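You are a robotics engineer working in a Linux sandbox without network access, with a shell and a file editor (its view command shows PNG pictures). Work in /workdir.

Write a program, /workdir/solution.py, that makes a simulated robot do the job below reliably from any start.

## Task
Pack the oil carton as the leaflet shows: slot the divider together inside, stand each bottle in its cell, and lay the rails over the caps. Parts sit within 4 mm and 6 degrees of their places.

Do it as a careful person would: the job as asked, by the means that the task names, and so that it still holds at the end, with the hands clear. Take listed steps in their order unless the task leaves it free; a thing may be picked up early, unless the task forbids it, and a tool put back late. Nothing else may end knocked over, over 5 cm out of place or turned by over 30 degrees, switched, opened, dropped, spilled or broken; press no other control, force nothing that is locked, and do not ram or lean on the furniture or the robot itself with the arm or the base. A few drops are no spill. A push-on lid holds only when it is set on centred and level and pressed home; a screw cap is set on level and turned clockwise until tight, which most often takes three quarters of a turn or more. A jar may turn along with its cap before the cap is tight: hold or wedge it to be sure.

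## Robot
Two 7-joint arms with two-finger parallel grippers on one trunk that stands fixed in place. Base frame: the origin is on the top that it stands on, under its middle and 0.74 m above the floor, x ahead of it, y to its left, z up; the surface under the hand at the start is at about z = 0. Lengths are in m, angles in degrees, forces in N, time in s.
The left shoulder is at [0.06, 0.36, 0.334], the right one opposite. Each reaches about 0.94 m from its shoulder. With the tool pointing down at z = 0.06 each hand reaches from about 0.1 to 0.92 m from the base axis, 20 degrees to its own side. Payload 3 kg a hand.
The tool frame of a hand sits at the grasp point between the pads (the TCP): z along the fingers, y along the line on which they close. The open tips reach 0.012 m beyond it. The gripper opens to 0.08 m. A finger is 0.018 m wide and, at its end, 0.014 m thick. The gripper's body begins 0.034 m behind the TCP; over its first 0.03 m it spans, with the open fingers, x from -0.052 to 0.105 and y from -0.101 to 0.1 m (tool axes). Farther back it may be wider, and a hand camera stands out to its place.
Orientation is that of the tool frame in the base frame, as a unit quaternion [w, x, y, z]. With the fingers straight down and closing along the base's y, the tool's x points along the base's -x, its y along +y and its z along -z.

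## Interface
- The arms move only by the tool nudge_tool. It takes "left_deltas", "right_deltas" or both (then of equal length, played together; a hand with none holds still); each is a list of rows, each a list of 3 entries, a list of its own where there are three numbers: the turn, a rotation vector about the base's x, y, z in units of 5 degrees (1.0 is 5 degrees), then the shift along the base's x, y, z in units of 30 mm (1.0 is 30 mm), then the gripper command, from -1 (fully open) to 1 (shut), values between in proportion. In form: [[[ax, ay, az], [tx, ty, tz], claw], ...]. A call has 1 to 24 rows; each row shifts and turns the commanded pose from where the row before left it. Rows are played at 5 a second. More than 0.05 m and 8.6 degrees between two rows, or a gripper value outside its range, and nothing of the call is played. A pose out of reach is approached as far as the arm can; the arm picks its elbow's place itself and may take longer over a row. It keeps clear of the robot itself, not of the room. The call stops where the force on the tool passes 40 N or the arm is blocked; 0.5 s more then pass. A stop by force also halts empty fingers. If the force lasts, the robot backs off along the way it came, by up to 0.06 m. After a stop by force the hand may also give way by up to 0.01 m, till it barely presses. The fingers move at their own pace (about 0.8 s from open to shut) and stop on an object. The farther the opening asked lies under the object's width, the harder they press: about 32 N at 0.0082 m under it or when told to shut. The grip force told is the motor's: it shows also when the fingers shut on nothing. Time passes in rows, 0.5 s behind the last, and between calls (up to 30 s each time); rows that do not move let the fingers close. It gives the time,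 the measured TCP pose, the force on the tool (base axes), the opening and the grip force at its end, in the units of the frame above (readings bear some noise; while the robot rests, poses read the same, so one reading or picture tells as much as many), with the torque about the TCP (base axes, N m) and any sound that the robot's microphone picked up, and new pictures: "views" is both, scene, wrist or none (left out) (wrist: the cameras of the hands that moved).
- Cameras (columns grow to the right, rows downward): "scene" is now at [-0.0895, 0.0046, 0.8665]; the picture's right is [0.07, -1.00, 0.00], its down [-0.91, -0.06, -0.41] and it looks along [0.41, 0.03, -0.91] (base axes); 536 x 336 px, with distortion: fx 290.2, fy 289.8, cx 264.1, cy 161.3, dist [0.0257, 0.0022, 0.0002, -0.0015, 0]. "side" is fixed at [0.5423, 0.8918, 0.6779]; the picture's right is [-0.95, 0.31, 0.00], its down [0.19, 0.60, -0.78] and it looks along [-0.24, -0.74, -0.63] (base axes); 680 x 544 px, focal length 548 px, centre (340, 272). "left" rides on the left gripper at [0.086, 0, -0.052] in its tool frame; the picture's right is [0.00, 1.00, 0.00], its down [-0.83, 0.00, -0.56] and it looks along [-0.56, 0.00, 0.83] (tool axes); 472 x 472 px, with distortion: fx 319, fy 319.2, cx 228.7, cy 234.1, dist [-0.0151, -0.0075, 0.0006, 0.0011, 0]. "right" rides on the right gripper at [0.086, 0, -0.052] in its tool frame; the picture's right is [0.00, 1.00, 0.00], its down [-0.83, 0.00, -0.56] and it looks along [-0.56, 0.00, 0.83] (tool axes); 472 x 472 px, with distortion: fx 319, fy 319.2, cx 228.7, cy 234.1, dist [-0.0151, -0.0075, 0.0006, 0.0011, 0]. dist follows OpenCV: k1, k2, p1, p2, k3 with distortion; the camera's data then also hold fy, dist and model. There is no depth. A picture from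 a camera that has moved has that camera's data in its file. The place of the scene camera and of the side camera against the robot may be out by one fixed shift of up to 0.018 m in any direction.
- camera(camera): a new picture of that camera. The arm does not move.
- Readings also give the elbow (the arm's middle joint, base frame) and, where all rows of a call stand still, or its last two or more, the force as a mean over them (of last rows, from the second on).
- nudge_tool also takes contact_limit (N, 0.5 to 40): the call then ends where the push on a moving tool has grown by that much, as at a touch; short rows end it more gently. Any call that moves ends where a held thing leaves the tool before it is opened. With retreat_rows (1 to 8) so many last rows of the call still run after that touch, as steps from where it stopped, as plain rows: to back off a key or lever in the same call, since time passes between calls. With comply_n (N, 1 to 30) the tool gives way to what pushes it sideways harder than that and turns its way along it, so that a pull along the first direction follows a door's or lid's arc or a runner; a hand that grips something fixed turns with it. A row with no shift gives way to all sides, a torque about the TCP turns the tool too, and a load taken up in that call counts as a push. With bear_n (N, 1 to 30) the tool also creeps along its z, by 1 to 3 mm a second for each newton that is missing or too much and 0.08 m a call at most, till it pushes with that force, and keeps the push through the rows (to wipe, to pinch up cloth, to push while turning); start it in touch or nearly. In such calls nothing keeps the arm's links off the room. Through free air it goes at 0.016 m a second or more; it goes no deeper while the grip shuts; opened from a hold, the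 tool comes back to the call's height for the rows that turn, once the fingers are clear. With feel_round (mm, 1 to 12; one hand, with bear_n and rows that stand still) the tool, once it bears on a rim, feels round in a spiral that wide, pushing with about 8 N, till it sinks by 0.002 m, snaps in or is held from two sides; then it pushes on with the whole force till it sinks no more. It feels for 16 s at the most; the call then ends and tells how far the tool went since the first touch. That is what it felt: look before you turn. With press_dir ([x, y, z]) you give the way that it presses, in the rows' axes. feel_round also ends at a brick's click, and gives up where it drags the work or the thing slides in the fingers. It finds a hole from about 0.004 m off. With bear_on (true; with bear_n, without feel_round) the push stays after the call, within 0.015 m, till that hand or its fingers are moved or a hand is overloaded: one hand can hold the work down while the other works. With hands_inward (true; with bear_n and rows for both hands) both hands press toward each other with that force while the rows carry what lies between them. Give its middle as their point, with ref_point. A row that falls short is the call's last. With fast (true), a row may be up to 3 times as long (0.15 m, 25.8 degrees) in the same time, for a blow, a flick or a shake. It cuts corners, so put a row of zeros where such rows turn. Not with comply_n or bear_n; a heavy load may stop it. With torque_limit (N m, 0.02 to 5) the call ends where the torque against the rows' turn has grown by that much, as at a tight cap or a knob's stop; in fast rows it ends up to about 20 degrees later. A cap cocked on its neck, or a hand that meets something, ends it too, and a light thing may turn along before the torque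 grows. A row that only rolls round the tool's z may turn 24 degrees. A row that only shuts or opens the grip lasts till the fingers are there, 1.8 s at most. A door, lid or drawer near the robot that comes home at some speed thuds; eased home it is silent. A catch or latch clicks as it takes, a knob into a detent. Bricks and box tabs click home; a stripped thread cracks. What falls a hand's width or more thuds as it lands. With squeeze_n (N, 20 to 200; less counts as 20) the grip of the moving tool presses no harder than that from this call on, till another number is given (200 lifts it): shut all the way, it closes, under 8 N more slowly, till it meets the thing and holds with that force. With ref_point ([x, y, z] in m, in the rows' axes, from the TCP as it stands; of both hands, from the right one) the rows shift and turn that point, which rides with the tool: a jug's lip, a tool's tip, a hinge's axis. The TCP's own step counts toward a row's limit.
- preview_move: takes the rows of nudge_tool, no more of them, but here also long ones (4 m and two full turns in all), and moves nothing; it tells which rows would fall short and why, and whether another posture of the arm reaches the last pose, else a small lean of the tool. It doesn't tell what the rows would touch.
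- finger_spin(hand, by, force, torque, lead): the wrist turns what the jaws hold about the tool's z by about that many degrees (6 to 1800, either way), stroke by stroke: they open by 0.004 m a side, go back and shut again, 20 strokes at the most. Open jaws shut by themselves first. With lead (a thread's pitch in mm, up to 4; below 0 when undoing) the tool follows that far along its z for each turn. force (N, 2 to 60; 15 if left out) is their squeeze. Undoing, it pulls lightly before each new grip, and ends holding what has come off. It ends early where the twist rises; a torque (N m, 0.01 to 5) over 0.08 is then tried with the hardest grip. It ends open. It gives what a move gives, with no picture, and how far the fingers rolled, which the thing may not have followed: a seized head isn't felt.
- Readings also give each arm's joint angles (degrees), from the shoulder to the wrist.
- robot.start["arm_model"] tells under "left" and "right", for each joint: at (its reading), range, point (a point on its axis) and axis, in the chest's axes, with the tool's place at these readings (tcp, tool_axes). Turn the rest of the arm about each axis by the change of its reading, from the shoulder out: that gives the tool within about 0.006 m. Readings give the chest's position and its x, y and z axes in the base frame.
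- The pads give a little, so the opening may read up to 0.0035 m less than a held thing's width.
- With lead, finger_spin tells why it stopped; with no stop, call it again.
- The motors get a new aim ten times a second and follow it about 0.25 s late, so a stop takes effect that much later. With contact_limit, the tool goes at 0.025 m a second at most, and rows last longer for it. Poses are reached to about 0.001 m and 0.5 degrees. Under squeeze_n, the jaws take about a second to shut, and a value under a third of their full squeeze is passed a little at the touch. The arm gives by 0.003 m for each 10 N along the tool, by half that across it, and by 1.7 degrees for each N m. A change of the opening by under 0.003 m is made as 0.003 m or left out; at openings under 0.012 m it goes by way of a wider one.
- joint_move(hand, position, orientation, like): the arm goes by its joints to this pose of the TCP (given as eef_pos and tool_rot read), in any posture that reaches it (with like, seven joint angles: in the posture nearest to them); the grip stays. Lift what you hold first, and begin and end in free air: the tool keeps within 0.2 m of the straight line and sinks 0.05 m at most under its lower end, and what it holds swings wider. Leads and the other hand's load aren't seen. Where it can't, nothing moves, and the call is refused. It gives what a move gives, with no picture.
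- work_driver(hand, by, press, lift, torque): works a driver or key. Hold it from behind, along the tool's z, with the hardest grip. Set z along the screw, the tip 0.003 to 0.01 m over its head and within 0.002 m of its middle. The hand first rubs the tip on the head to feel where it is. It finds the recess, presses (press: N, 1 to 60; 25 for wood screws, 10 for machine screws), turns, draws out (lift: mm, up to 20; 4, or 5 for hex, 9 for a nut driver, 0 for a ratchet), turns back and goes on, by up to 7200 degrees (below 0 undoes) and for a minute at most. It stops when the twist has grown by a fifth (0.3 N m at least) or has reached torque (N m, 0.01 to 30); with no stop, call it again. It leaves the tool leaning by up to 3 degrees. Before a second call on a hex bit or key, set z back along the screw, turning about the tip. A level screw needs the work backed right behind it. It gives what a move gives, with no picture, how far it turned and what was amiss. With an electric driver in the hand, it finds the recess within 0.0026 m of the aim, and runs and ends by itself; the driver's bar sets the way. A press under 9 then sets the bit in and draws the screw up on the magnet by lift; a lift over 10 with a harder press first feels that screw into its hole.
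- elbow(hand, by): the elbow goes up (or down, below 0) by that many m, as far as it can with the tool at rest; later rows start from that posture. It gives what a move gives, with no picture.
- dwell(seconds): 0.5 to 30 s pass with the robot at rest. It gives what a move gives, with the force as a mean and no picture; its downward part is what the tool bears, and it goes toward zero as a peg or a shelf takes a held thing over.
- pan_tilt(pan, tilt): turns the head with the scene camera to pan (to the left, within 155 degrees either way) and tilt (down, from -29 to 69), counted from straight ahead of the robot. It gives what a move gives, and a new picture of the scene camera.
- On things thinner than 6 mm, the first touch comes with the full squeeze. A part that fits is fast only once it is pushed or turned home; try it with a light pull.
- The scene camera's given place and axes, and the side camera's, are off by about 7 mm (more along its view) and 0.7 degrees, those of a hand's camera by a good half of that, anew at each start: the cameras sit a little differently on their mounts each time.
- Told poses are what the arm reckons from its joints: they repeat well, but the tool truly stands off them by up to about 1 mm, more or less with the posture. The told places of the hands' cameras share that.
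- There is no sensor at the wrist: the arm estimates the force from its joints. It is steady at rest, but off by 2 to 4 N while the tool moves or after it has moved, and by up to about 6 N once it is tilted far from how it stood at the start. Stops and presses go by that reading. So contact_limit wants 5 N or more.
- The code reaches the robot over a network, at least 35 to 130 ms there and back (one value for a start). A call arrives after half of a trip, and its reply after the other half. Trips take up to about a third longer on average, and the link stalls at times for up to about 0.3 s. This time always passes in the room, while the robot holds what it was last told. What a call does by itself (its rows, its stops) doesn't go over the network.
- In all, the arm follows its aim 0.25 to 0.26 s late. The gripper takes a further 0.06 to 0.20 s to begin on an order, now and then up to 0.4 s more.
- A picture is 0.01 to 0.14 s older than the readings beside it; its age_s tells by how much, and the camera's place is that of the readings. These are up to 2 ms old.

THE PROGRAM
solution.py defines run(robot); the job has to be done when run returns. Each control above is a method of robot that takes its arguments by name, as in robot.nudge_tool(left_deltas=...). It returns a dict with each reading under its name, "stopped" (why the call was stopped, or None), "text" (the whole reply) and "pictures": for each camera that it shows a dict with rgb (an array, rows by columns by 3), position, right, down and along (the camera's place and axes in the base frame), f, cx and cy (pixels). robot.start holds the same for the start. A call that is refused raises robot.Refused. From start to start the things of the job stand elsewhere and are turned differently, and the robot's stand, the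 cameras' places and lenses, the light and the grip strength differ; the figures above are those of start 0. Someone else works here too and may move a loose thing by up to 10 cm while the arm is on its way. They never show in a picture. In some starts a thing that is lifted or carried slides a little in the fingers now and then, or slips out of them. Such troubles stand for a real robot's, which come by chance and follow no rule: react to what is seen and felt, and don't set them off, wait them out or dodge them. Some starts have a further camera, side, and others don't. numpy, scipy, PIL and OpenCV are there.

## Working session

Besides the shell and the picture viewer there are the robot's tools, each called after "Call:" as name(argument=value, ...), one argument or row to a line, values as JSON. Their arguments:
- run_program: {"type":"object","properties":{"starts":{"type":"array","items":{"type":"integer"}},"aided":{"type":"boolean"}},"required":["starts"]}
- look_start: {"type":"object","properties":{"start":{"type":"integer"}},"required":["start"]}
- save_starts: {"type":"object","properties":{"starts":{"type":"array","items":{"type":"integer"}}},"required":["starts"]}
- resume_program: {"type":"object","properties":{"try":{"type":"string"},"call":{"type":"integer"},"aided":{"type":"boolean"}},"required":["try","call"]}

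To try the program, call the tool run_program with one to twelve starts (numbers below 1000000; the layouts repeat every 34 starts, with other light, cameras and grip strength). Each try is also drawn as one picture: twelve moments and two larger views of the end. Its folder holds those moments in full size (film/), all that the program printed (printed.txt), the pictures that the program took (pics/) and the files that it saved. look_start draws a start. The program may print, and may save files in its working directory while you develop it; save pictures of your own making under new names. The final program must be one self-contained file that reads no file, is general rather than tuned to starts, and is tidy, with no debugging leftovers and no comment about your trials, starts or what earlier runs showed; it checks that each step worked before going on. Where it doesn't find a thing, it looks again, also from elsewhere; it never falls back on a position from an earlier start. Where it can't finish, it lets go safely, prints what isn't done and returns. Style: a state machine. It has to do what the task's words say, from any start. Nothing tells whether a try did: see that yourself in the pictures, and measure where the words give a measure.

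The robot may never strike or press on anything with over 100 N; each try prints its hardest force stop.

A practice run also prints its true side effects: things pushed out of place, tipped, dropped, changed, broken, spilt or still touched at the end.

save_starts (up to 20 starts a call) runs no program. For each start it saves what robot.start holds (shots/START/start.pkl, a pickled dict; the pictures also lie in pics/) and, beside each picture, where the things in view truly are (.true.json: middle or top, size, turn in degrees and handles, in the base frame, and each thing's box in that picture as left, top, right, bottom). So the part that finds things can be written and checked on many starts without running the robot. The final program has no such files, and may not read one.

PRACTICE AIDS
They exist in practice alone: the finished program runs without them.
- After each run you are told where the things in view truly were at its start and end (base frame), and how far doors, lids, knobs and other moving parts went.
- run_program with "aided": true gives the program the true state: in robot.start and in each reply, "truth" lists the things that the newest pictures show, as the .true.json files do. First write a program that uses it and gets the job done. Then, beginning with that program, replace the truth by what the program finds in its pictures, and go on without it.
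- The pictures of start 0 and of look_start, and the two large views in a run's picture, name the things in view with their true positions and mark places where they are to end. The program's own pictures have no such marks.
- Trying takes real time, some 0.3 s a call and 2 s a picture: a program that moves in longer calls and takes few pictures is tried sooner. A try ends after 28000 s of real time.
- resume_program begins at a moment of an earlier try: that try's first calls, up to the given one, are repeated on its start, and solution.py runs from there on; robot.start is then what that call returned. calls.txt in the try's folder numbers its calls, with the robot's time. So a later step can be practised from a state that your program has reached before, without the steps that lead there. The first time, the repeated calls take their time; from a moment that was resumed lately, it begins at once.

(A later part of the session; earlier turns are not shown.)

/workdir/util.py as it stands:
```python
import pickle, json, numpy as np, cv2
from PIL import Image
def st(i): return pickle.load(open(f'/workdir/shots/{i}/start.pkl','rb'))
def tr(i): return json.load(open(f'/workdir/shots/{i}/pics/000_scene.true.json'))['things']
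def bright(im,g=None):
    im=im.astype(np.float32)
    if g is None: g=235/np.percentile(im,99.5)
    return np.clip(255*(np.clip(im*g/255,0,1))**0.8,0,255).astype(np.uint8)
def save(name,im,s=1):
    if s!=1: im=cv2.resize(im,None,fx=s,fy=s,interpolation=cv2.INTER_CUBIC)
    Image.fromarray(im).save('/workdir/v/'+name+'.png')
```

View /workdir/v/m0.png

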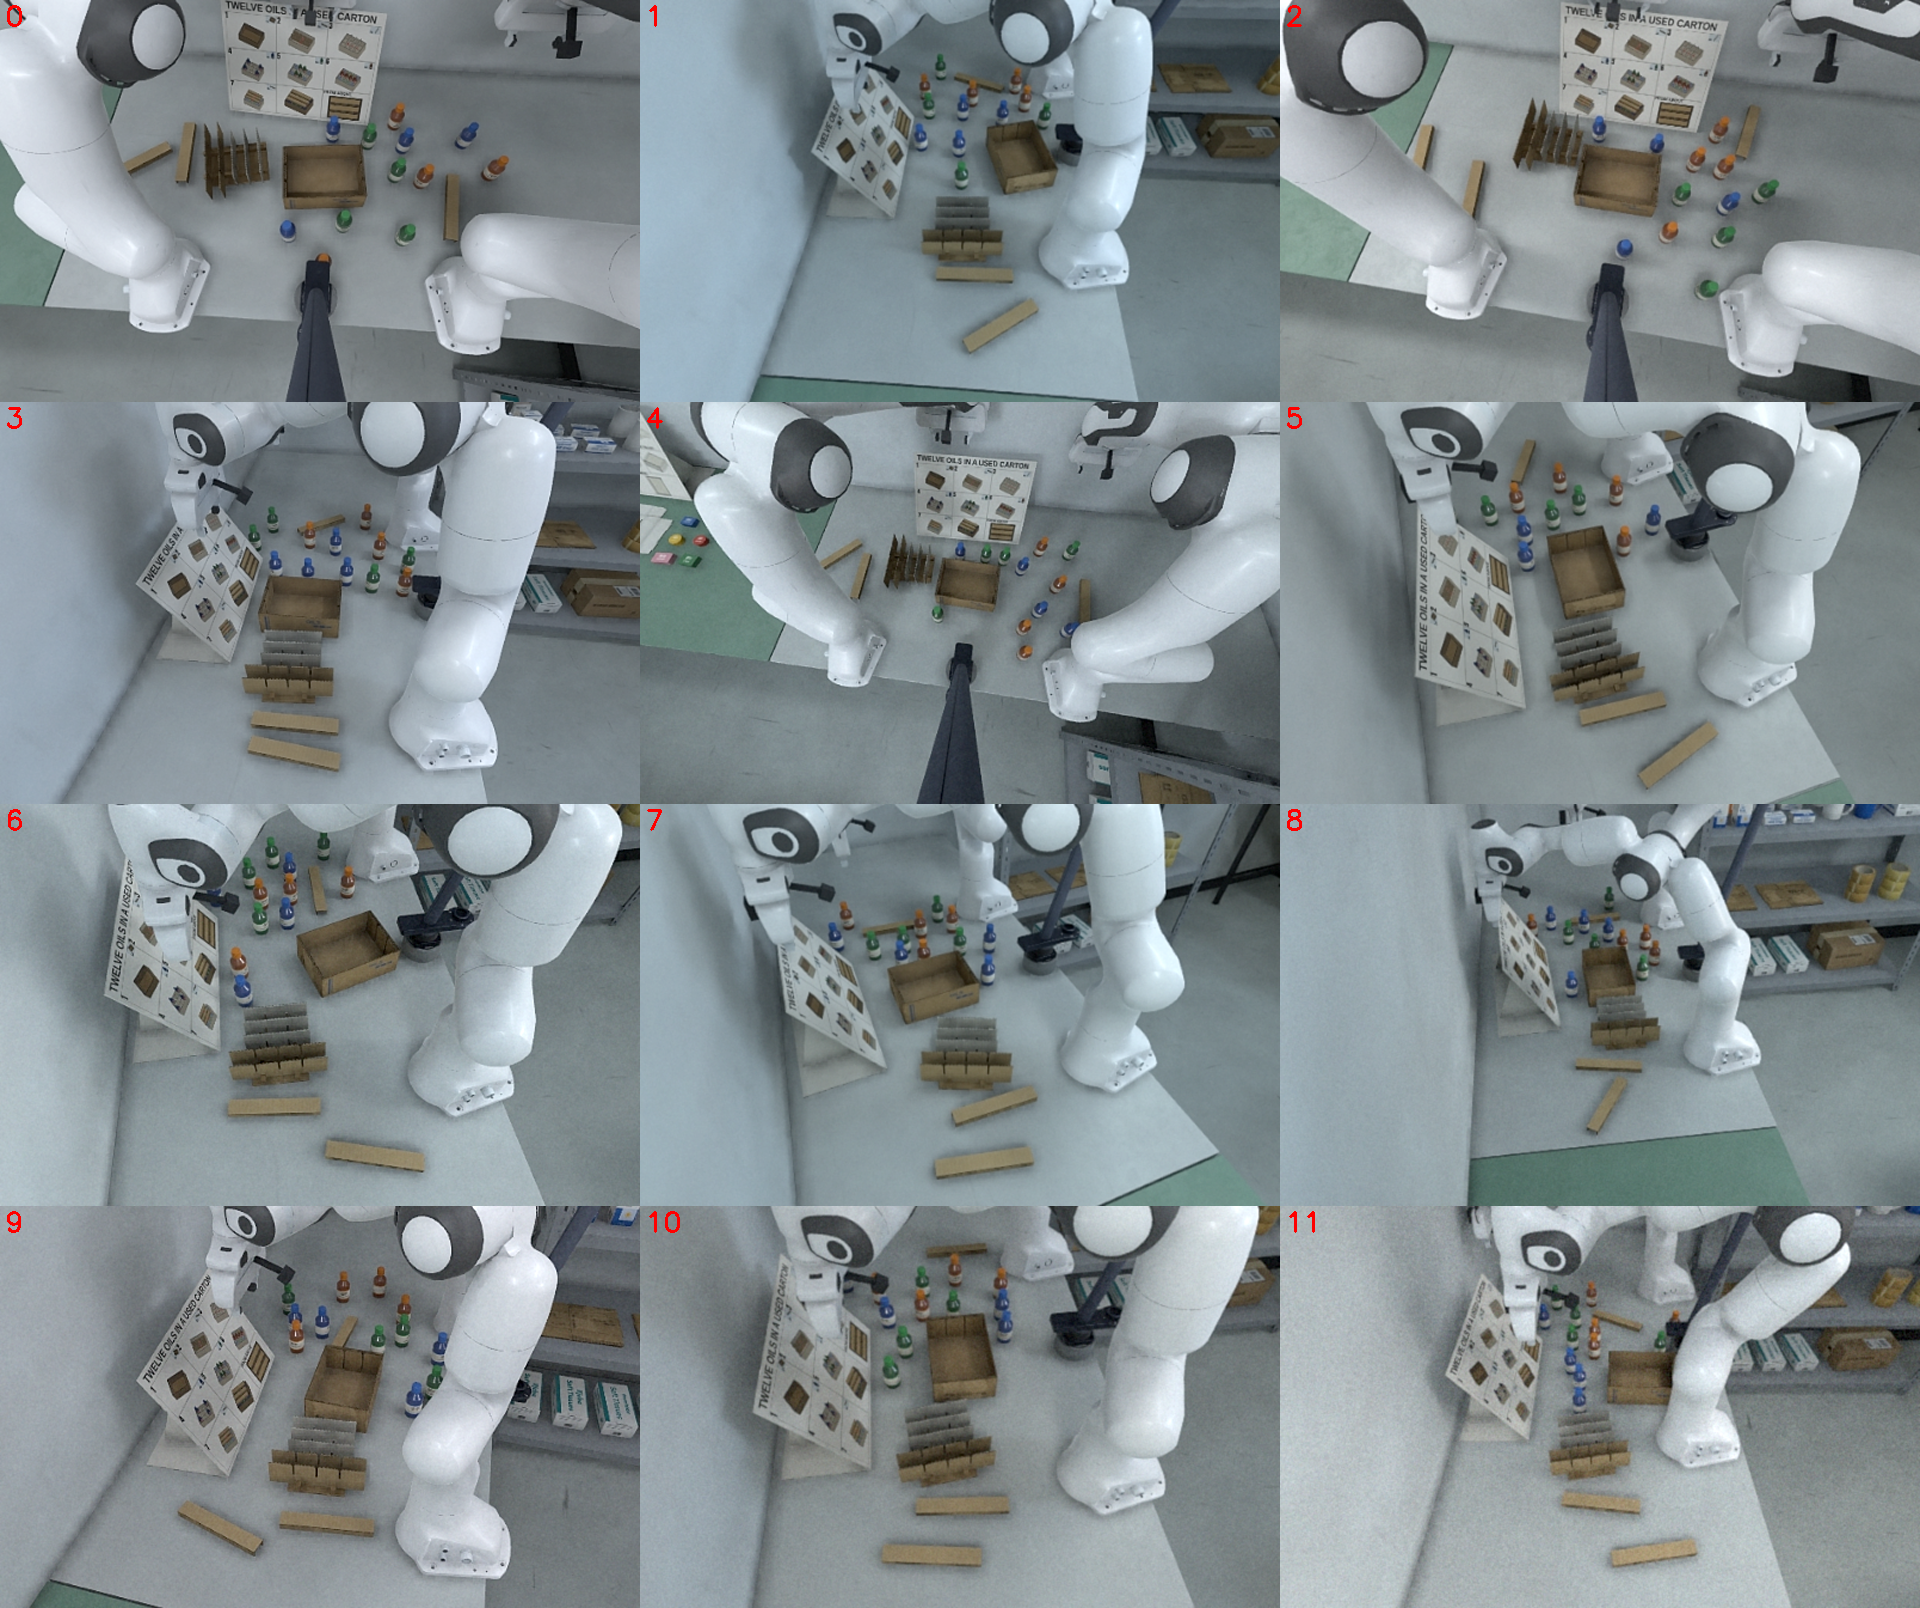

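View /workdir/v/m1.png

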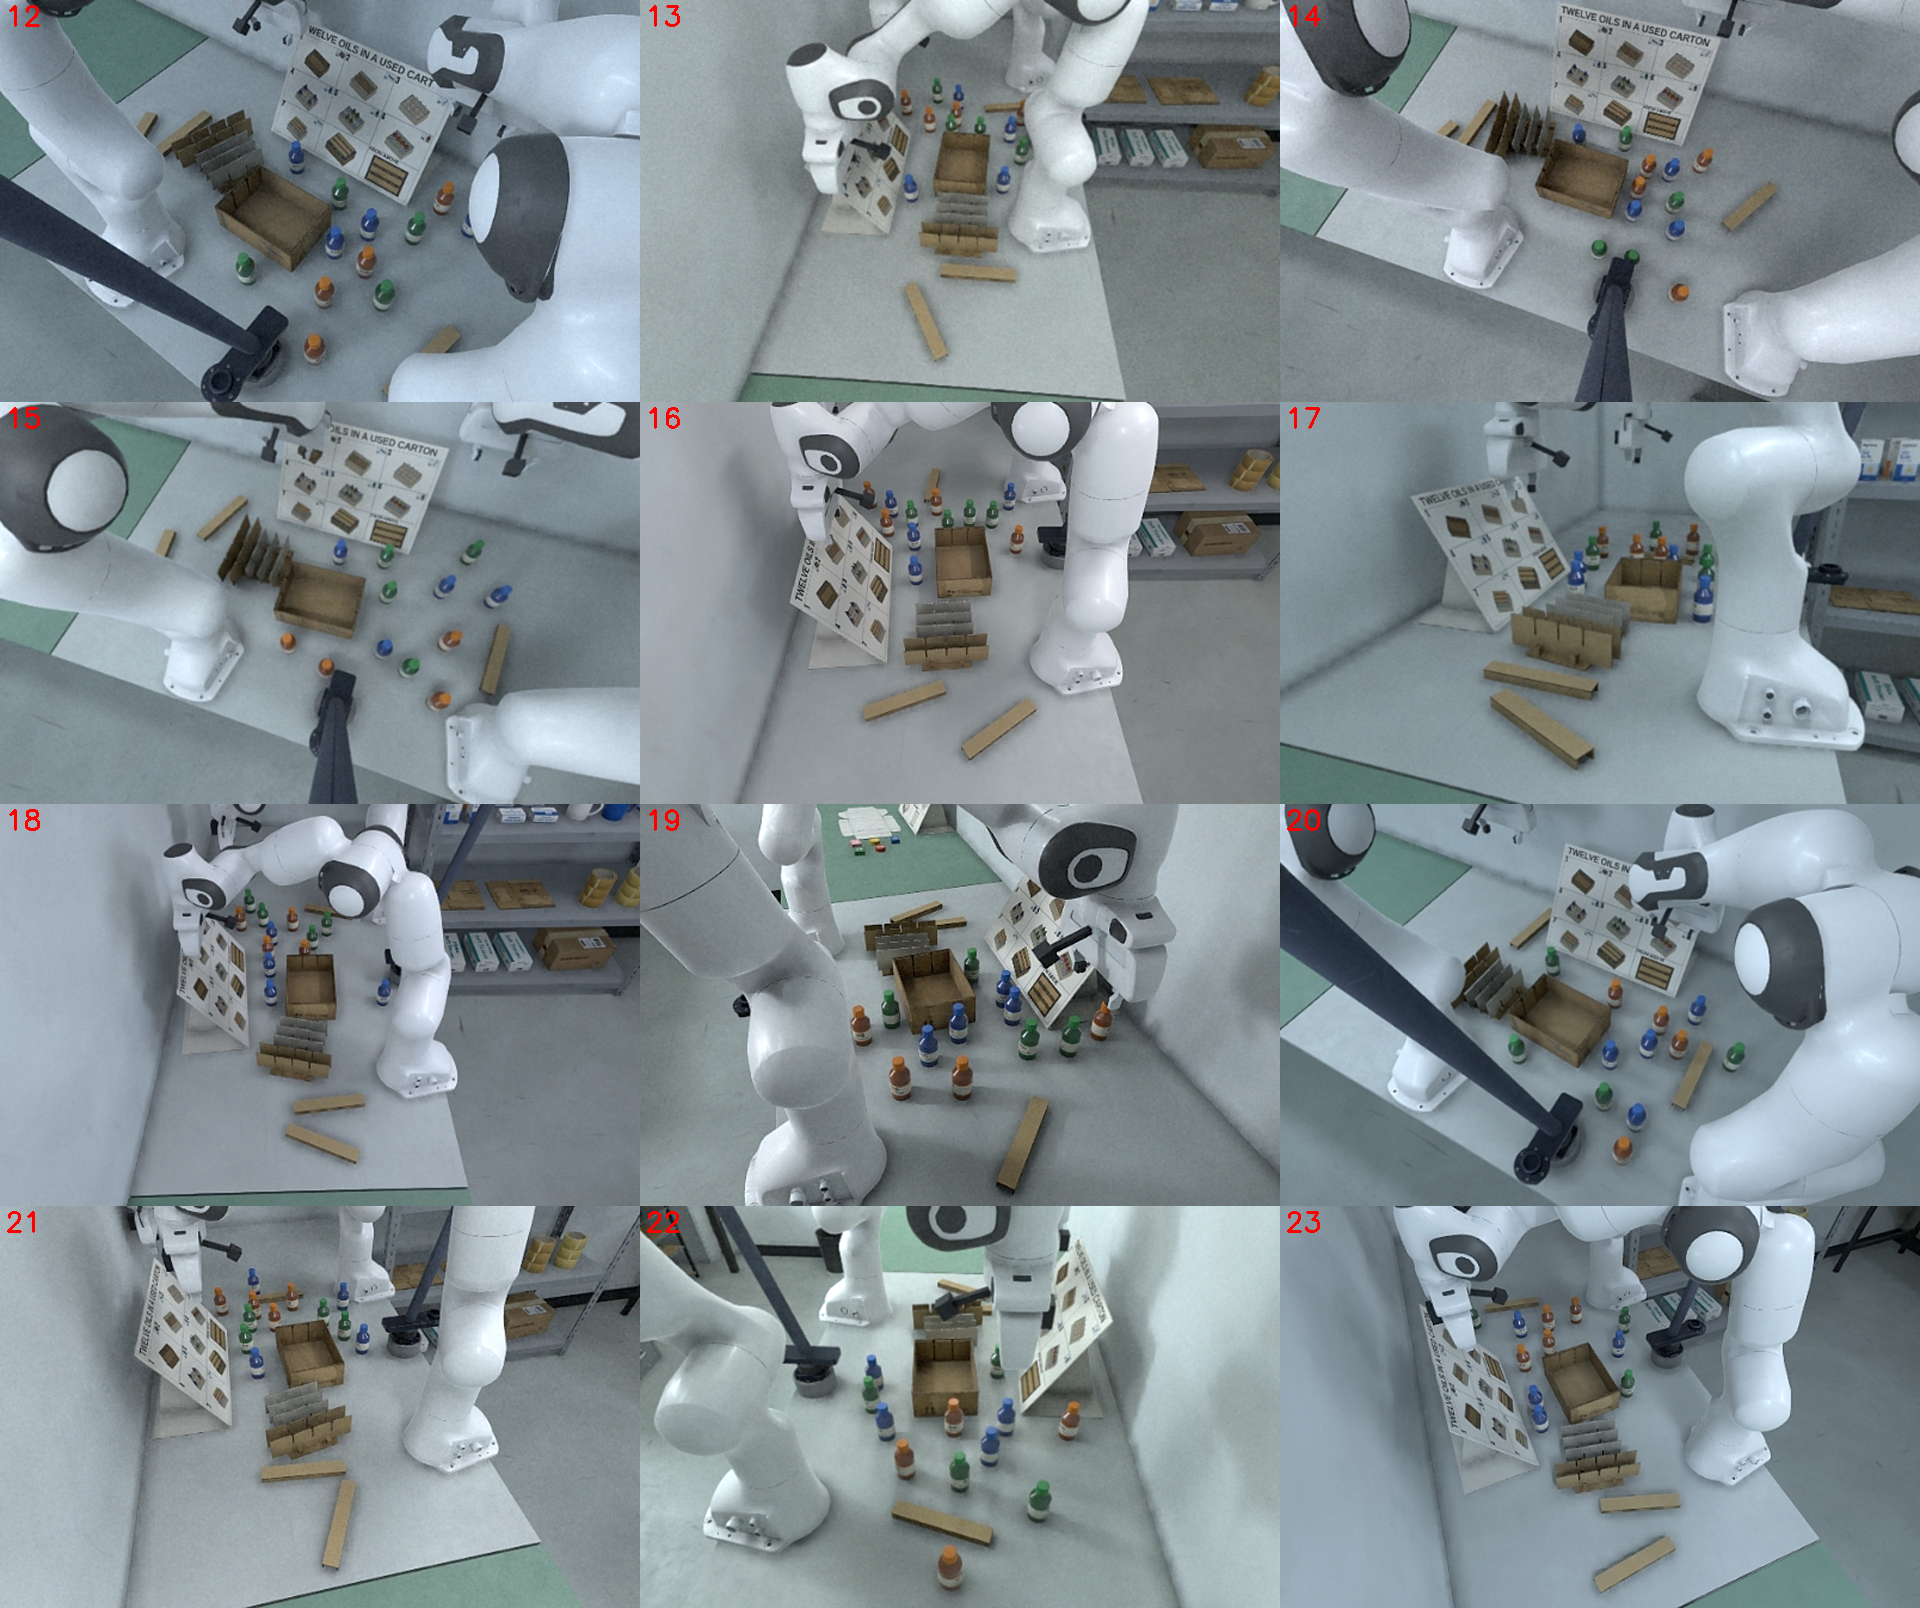

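View /workdir/v/m2.png

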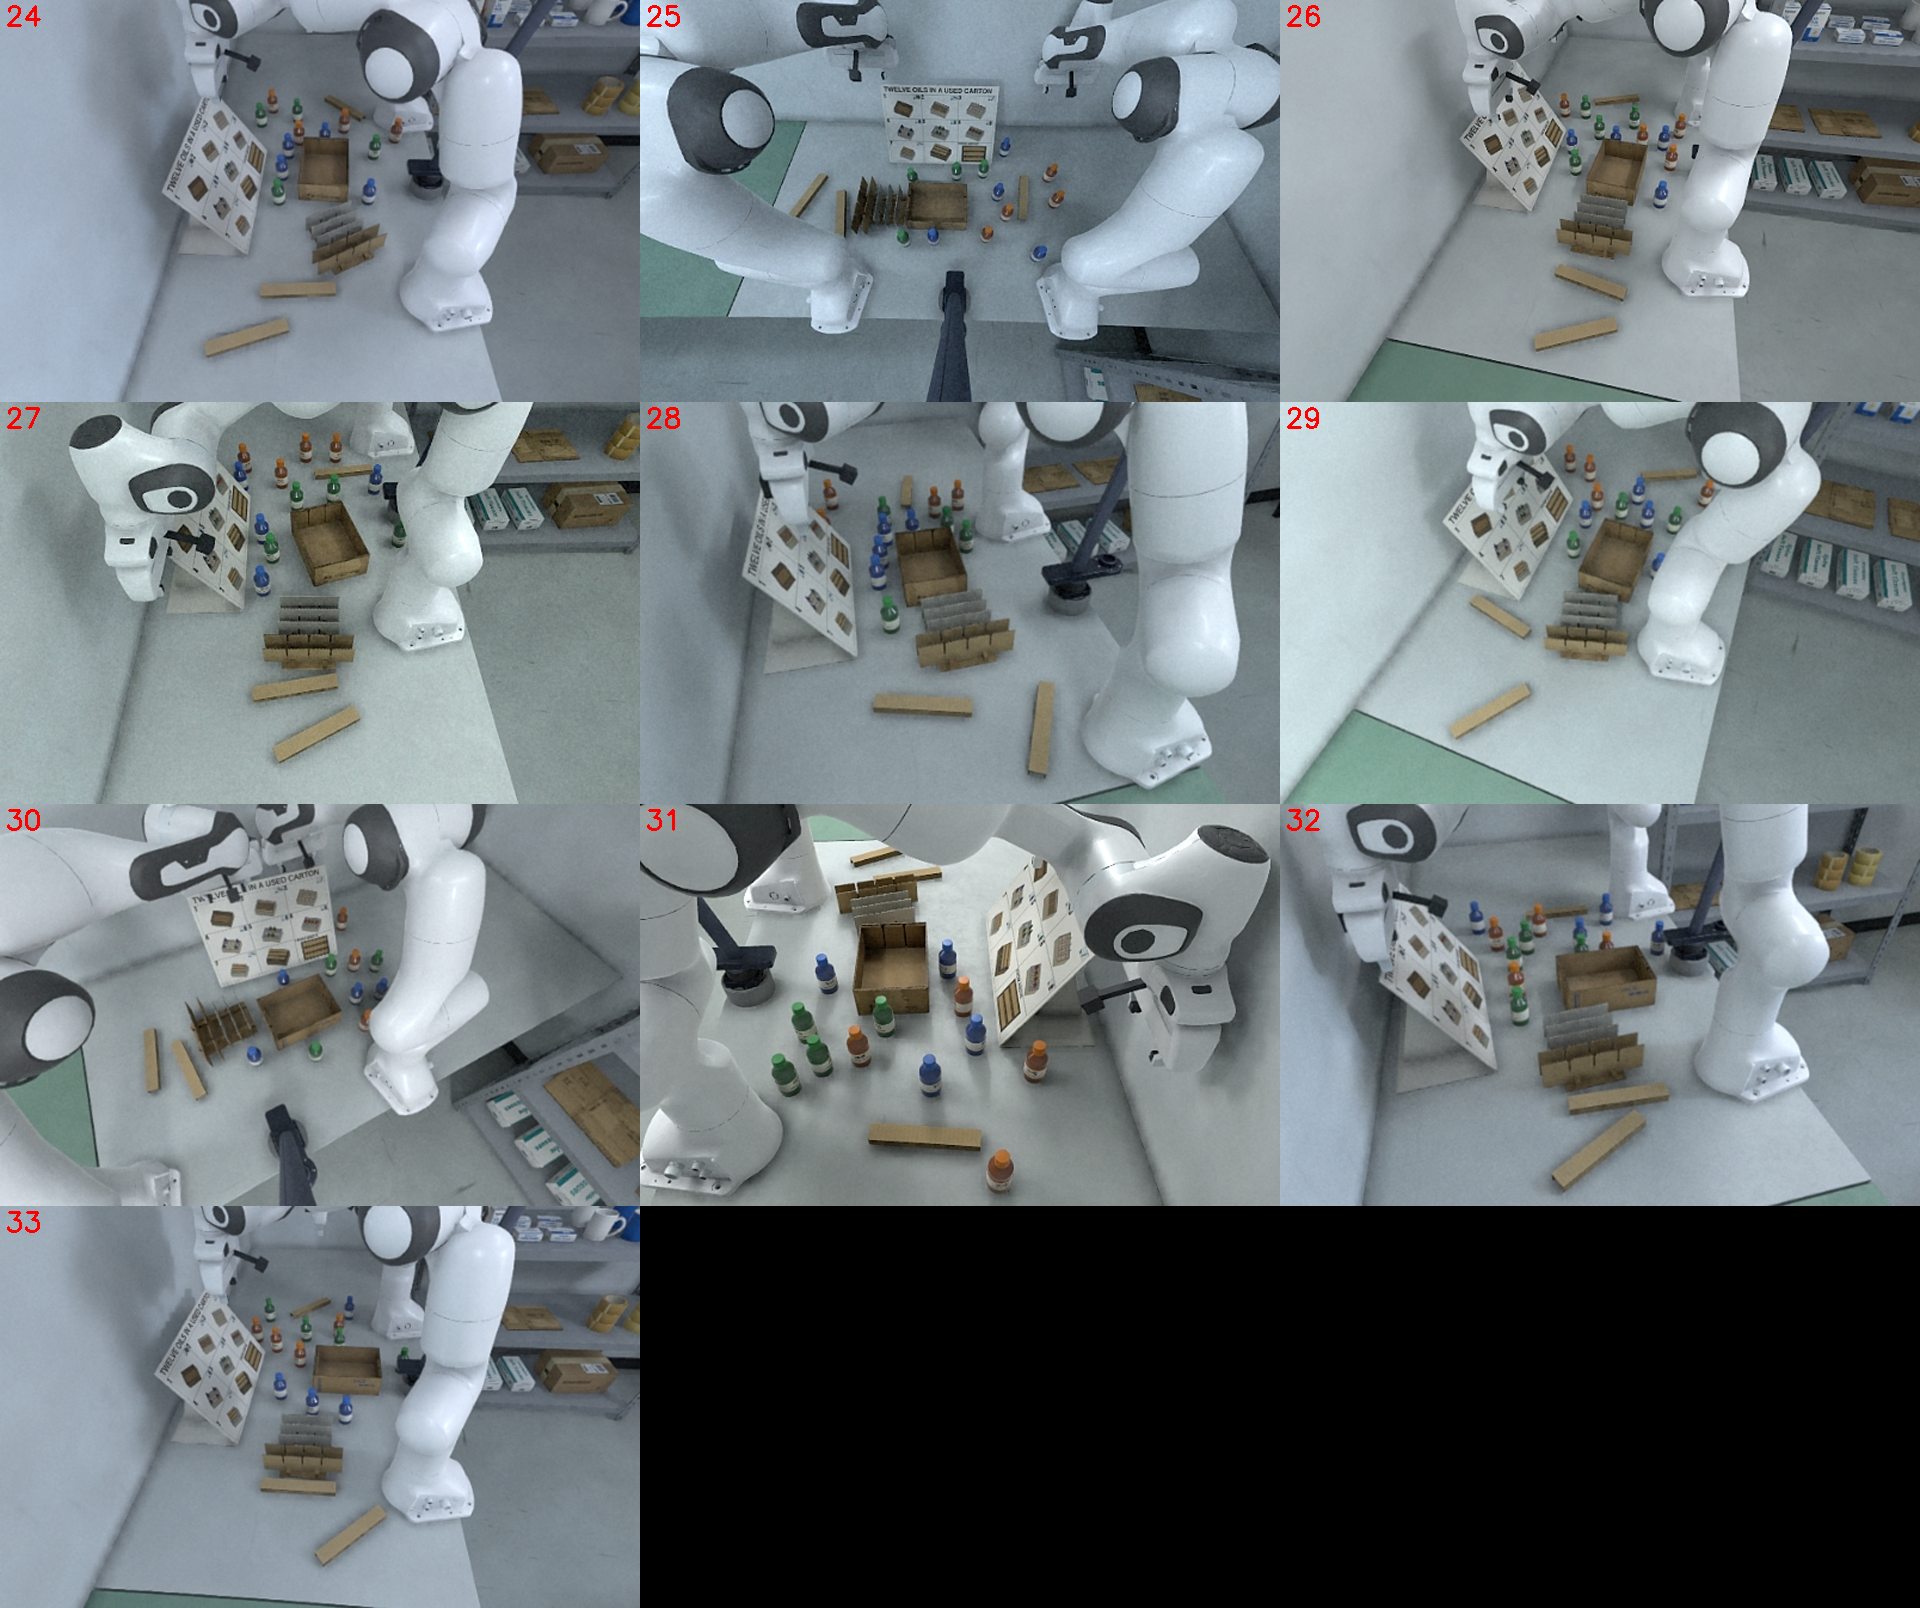

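```bash
cd /workdir; cat > lib0.py <<'E'
import numpy as np, pickle, time, os, sys
from scipy.spatial.transform import Rotation as Rot
DOWN=np.diag([-1.,1,-1])
def qR(q): return Rot.from_quat([q[1],q[2],q[3],q[0]]).as_matrix()
def tool(yaw=0,tilt=0):
    return Rot.from_euler('z',yaw,degrees=True).as_matrix()@Rot.from_euler('y',tilt,degrees=True).as_matrix()@DOWN
CAM=np.array([0.086,0,-0.052]); ALONG=np.array([-0.56,0,0.83]); ALONG/=np.linalg.norm(ALONG)
class B:
    def __init__(s,robot):
        s.r=robot; s.last=robot.start; s.g={'left':-1,'right':-1}; s.log=[]
    def pose(s,h): return np.array(s.last[h+'_eef_pos']),qR(s.last[h+'_tool_rot'])
    def go(s,h,p,R,g=None,step=0.04,views='none',**k):
        p0,R0=s.pose(h)
        if g is not None: s.g[h]=g
        dp=np.array(p)-p0; dr=Rot.from_matrix(R@R0.T).as_rotvec(degrees=True)
        n=int(max(1,np.ceil(np.linalg.norm(dp)/step),np.ceil(np.linalg.norm(dr)/8)))
        rows=[[list(dr/n/5),list(dp/n/0.03),s.g[h]]]*n
        while rows:
            kw={h+'_deltas':rows[:24]}; rows=rows[24:]
            if views!='none' and not rows: kw['views']=views
            s.last=s.r.nudge_tool(**kw,**k)
            if s.last['stopped']: print('STOP',s.last['stopped']); break
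        p1,R1=s.pose(h)
        print(h,'t',s.last['time'],'err',np.round((p1-p)*1000,1),np.round(Rot.from_matrix(R1@R.T).as_rotvec(degrees=True),2),'F',s.last[h+'_ft_force'],'op',s.last[h+'_opening'],s.last[h+'_grasp_force'],'q',s.last[h+'_joint angles'])
        return s.last
    def snap(s,h,name):
        r=s.r.camera(camera=h)
        s.log.append((name,h,r,s.last))
        return r
    def look(s,h,target,dist,yaw,tilt,name):
        R=tool(yaw,tilt); c=np.array(target)-dist*R@ALONG
        s.go(h,c-R@CAM,R); return s.snap(h,name)
    def dump(s): pickle.dump(s.log,open('log.pkl','wb'))
E
cat lib0.py > solution.py; cat >> solution.py <<'E'
def run(robot):
    print(os.getcwd(), os.listdir('.'), os.path.exists('/workdir/lib0.py'))
    print([t['name'] for t in robot.start['truth']])
    b=B(robot)
    p,R=b.pose('left'); b.go('left',p+[0,0,0.1],R)
    r=b.snap('left','up'); print(r['text']); print(r.keys())
    b.look('left',[0.64,0.06,0.13],0.42,0,-10,'leaflet')
    b.look('left',[0.316,0,0.04],0.3,0,34,'carton_top')
    b.look('left',[0.316,0,0.04],0.24,6,34,'carton_top2')
    b.look('left',[0.325,-0.09,0.06],0.19,-84,0,'carton_end')
    b.look('left',[0.355,0.25,0.04],0.25,12,34,'rack_top')
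    b.look('left',[0.341,0.316,0.04],0.2,-78,0,'rack_side')
    b.look('left',[0.37,0.179,0.04],0.2,102,0,'rack_side2')
    b.look('left',[0.32,0.47,0.0],0.3,0,34,'rails')
    r=b.look('left',[0.33,0.39,0.0],0.16,0,0,'rails2')
    for t in r['truth']: print(t)
    b.look('right',[0.33,-0.27,0.05],0.25,0,0,'bottles')
    r=b.look('right',[0.3,-0.27,0.05],0.4,0,34,'bottles2')
    for t in r['truth']: print(t)
    b.dump()
E
```

```text
(no output)
```

Call:
run_program(
  starts=[0],
  aided=true,
)

```text
start 0: the program ran to its end; ended at 28 s after 24 calls; force stops 0; side effects: none; picture: runs/003_start0/film.png
truly, at the start (base frame, m): oil carton middle [0.316, 0.0, 0.038], turned -84.0 degrees; short strip middle [0.37, 0.179, 0.039], turned -168.0 degrees; short strip middle [0.363, 0.213, 0.039], turned -168.0 degrees; short strip middle [0.356, 0.247, 0.039], turned -168.0 degrees; long strip middle [0.348, 0.282, 0.039], turned -168.0 degrees; long strip middle [0.341, 0.316, 0.039], turned -168.0 degrees; blue oil bottle middle [0.157, 0.08, 0.048], turned 99.0 degrees; green oil bottle middle [0.348, -0.199, 0.048], turned -86.0 degrees; green oil bottle middle [0.448, -0.122, 0.048], turned -63.0 degrees; blue oil bottle middle [0.471, -0.4, 0.048], turned -91.0 degrees; orange oil bottle middle [0.083, -0.012, 0.048], turned 93.0 degrees; orange oil bottle middle [0.372, -0.464, 0.048], turned 173.0 degrees; orange oil bottle middle [0.334, -0.271, 0.048], turned -41.0 degrees; orange oil bottle middle [0.522, -0.202, 0.048], turned -155.0 degrees; blue oil bottle middle [0.466, -0.02, 0.048], turned 20.0 degrees; green oil bottle middle [0.168, -0.215, 0.048], turned 112.0 degrees
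truly, at the end (base frame, m): oil carton middle [0.316, 0.0, 0.038], turned -84.0 degrees; short strip middle [0.37, 0.179, 0.039], turned -168.0 degrees; short strip middle [0.363, 0.213, 0.039], turned -168.0 degrees; short strip middle [0.356, 0.247, 0.039], turned -168.0 degrees; long strip middle [0.348, 0.282, 0.039], turned -168.0 degrees; long strip middle [0.341, 0.316, 0.039], turned -168.0 degrees; blue oil bottle middle [0.157, 0.08, 0.048], turned 99.0 degrees; green oil bottle middle [0.348, -0.199, 0.048], turned -86.0 degrees; green oil bottle middle [0.448, -0.122, 0.048], turned -63.0 degrees; blue oil bottle middle [0.471, -0.4, 0.048], turned -91.0 degrees; orange oil bottle middle [0.083, -0.012, 0.048], turned 93.0 degrees; orange oil bottle middle [0.372, -0.464, 0.048], turned 173.0 degrees; orange oil bottle middle [0.334, -0.271, 0.048], turned -41.0 degrees; orange oil bottle middle [0.522, -0.202, 0.048], turned -155.0 degrees; blue oil bottle middle [0.466, -0.02, 0.048], turned 20.0 degrees; green oil bottle middle [0.168, -0.215, 0.048], turned 112.0 degrees
08 0.1 q [-35.6, -97.2, 67.4, 173.8, 68.3, 99.3, -29.9]
right t 27.7 err [ -56.5   -6.3 -146. ] [ 3.0e-02 -3.4e+01  1.1e-01] F [-0.4, 0.4, -0.6] op 0.08 0.1 q [-35.8, -97.0, 67.4, 173.7, 68.3, 99.4, -30.0]
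{'name': 'oil carton', 'centre': [0.316, 0.0, 0.038], 'size': [0.213, 0.152, 0.076], 'yaw': -84.0, 'tilt': 0, 'foot_top_z': [0.0, 0.076]}
{'name': 'short strip', 'centre': [0.37, 0.179, 0.039], 'size': [0.144, 0.003, 0.062], 'yaw': -168.0, 'tilt': 0, 'foot_top_z': [0.008, 0.07]}
{'name': 'short strip', 'centre': [0.363, 0.213, 0.039], 'size': [0.144, 0.003, 0.062], 'yaw': -168.0, 'tilt': 0, 'foot_top_z': [0.008, 0.07]}
{'name': 'short strip', 'centre': [0.356, 0.247, 0.039], 'size': [0.144, 0.003, 0.062], 'yaw': -168.0, 'tilt': 0, 'foot_top_z': [0.008, 0.07]}
{'name': 'long strip', 'centre': [0.348, 0.282, 0.039], 'size': [0.205, 0.003, 0.062], 'yaw': -168.0, 'tilt': 0, 'foot_top_z': [0.008, 0.07]}
{'name': 'long strip', 'centre': [0.341, 0.316, 0.039], 'size': [0.205, 0.003, 0.062], 'yaw': -168.0, 'tilt': 0, 'foot_top_z': [0.008, 0.07]}
{'name': 'blue oil bottle', 'centre': [0.157, 0.08, 0.048], 'size': [0.04, 0.04, 0.095], 'yaw': 99.0, 'tilt': 0, 'foot_top_z': [0.0, 0.095]}
{'name': 'green oil bottle', 'centre': [0.348, -0.199, 0.048], 'size': [0.04, 0.04, 0.095], 'yaw': -86.0, 'tilt': 0, 'foot_top_z': [0.0, 0.095]}
{'name': 'green oil bottle', 'centre': [0.448, -0.122, 0.048], 'size': [0.04, 0.04, 0.095], 'yaw': -63.0, 'tilt': 0, 'foot_top_z': [0.0, 0.095]}
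{'name': 'blue oil bottle', 'centre': [0.471, -0.4, 0.048], 'size': [0.04, 0.04, 0.095], 'yaw': -91.0, 'tilt': 0, 'foot_top_z': [0.0, 0.095]}
{'name': 'orange oil bottle', 'centre': [0.083, -0.012, 0.048], 'size': [0.04, 0.04, 0.095], 'yaw': 93.0, 'tilt': 0, 'foot_top_z': [0.0, 0.095]}
{'name': 'orange oil bottle', 'centre': [0.372, -0.464, 0.048], 'size': [0.04, 0.04, 0.095], 'yaw': 173.0, 'tilt': 0, 'foot_top_z': [0.0, 0.095]}
{'name': 'orange oil bottle', 'centre': [0.334, -0.271, 0.048], 'size': [0.04, 0.04, 0.095], 'yaw': -41.0, 'tilt': 0, 'foot_top_z': [0.0, 0.095]}
{'name': 'orange oil bottle', 'centre': [0.522, -0.202, 0.048], 'size': [0.04, 0.04, 0.095], 'yaw': -155.0, 'tilt': 0, 'foot_top_z': [0.0, 0.095]}
{'name': 'blue oil bottle', 'centre': [0.466, -0.02, 0.048], 'size': [0.04, 0.04, 0.095], 'yaw': 20.0, 'tilt': 0, 'foot_top_z': [0.0, 0.095]}
{'name': 'green oil bottle', 'centre': [0.168, -0.215, 0.048], 'size': [0.04, 0.04, 0.095], 'yaw': 112.0, 'tilt': 0, 'foot_top_z': [0.0, 0.095]}
```

```bash
cd /workdir; ls -R runs/003_start0 | head -60; grep -v "^{'name" runs/003_start0/printed.txt | cut -c1-300; cat runs/003_start0/calls.txt | cut -c1-200 | head -30
```

```text
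runs/003_start0:
calls.txt
film
film.png
log.pkl
pics
printed.txt
solution.py

runs/003_start0/film:
00_0s.png
01_0s.png
02_6s.png
03_6s.png
04_12s.png
05_12s.png
06_21s.png
07_21s.png
08_27s.png
09_27s.png
10_28s.png
11_28s.png

runs/003_start0/pics:
000_left.json
000_left.png
000_right.json
000_right.png
000_scene.json
000_scene.png
000_side.json
000_side.png
002_left.json
002_left.png
004_left.json
004_left.png
006_left.json
006_left.png
009_left.json
009_left.png
011_left.json
011_left.png
014_left.json
014_left.png
016_left.json
016_left.png
019_left.json
019_left.png
021_left.json
021_left.png
023_left.json
023_left.png
026_right.json
026_right.png
028_right.json
028_right.png
/workdir/runs/003_start0 ['.link', 'solution.py', 'printed.txt', 'pics'] True
['oil carton', 'short strip', 'short strip', 'short strip', 'long strip', 'long strip', 'blue oil bottle', 'green oil bottle', 'green oil bottle', 'blue oil bottle', 'orange oil bottle', 'orange oil bottle', 'orange oil bottle', 'orange oil bottle', 'blue oil bottle', 'green oil bottle']
left t 1.2 err [-0.8 -0.3 -0.3] [0. 0. 0.] F [0.7, -0.3, -1.5] op 0.08 0.0 q [22.2, 19.1, 6.8, 87.9, -2.3, 73.2, 29.4]
taken
dict_keys(['stopped', 'text', 'taken', 'truth', 'pictures'])
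left t 3.0 err [ 0.5 -0.3  0.2] [-0.13 -0.33  0.22] F [1.1, -1.8, -0.7] op 0.08 0.1 q [26.8, -17.8, 12.2, 130.1, -3.1, 59.3, 40.3]
left t 4.9 err [ 0.2 -0.5  0.9] [ 0.09  0.44 -0.51] F [0.0, 1.0, -0.4] op 0.08 0.1 q [29.9, 7.5, 12.2, 121.2, 20.9, 79.2, 32.8]
left t 5.9 err [ 0.1  0.6 -1.2] [-0.24  0.24  0.31] F [-0.3, 2.5, -1.7] op 0.08 0.2 q [29.5, 11.0, 11.8, 127.0, 24.4, 68.2, 33.3]
left t 9.1 err [0.8 0.1 1. ] [-0.55 -0.27 -0.16] F [-0.5, -0.9, -0.3] op 0.08 0.1 q [36.3, 8.1, 21.8, 136.8, -5.1, 35.2, -22.0]
left t 12.5 err [-0.2  1.1 -0.8] [0.04 0.18 0.35] F [0.1, -0.7, -2.0] op 0.08 0.1 q [10.8, -2.5, -0.6, 141.6, 12.9, 73.5, 15.3]
left t 16.0 err [ 0.4 -0.5  0.4] [ 0.09 -0.07 -0.39] F [0.9, 0.1, 1.4] op 0.08 0.0 q [47.9, -43.0, -60.9, 173.7, -55.6, 46.4, -37.9]
left t 21.3 err [0.1 0.8 0.1] [ 0.41 -0.04  0.09] F [0.6, 0.7, -0.6] op 0.08 0.1 q [109.2, -50.4, -84.4, 154.4, -66.1, 57.6, -179.4]
left t 23.0 err [  10.2 -241.8  -41.9] [ 23.09 -18.6   75.96] F [-0.4, -0.5, -1.3] op 0.08 0.2 q [95.0, -93.6, -84.1, 156.3, -77.7, 92.4, -208.9]
left t 23.9 err [  44.7 -161.2   85.4] [ 0.    9.69 78.1 ] F [0.4, -1.7, -2.2] op 0.08 0.0 q [95.6, -98.8, -84.2, 156.2, -79.8, 97.3, -209.0]
right t 26.8 err [ 9.4 -6.6  7.6] [-0.11 -0.11  0.11] F [-0.4, 0.6, -0.4] op 0.08 0.1 q [-35.6, -97.2, 67.4, 173.8, 68.3, 99.3, -29.9]
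right t 27.7 err [ -56.5   -6.3 -146. ] [ 3.0e-02 -3.4e+01  1.1e-01] F [-0.4, 0.4, -0.6] op 0.08 0.1 q [-35.8, -97.0, 67.4, 173.7, 68.3, 99.4, -30.0]
1 1.2 s nudge_tool
2 1.2 s camera
3 3.0 s nudge_tool
4 3.1 s camera
5 4.9 s nudge_tool
6 5.0 s camera
7 5.9 s nudge_tool
8 6.0 s camera
9 9.1 s nudge_tool
10 9.2 s camera
11 12.5 s nudge_tool
12 12.6 s camera
13 16.0 s nudge_tool
14 16.1 s camera
15 21.3 s nudge_tool
16 21.4 s camera
17 23.0 s nudge_tool
18 23.1 s camera
19 23.9 s nudge_tool
20 24.0 s camera
21 26.8 s nudge_tool
22 26.9 s camera
23 27.7 s nudge_tool
24 27.8 s camera
```

```bash
cd /workdir; python3 -c "
from util import *
L=pickle.load(open('runs/003_start0/log.pkl','rb'))
D={n:r['pictures'][h]['rgb'] for n,h,r,l in L}
save('a',bright(D['leaflet'][::-1,::-1]),3)
save('b',np.vstack([np.hstack([bright(D[k]) for k in ks]) for ks in (('carton_top2','carton_end'),('rack_top','rack_side'))]),2)
save('c',np.hstack([bright(D[k]) for k in ('rack_side2','bottles')]),2)
"
```

```text
(no output)
```

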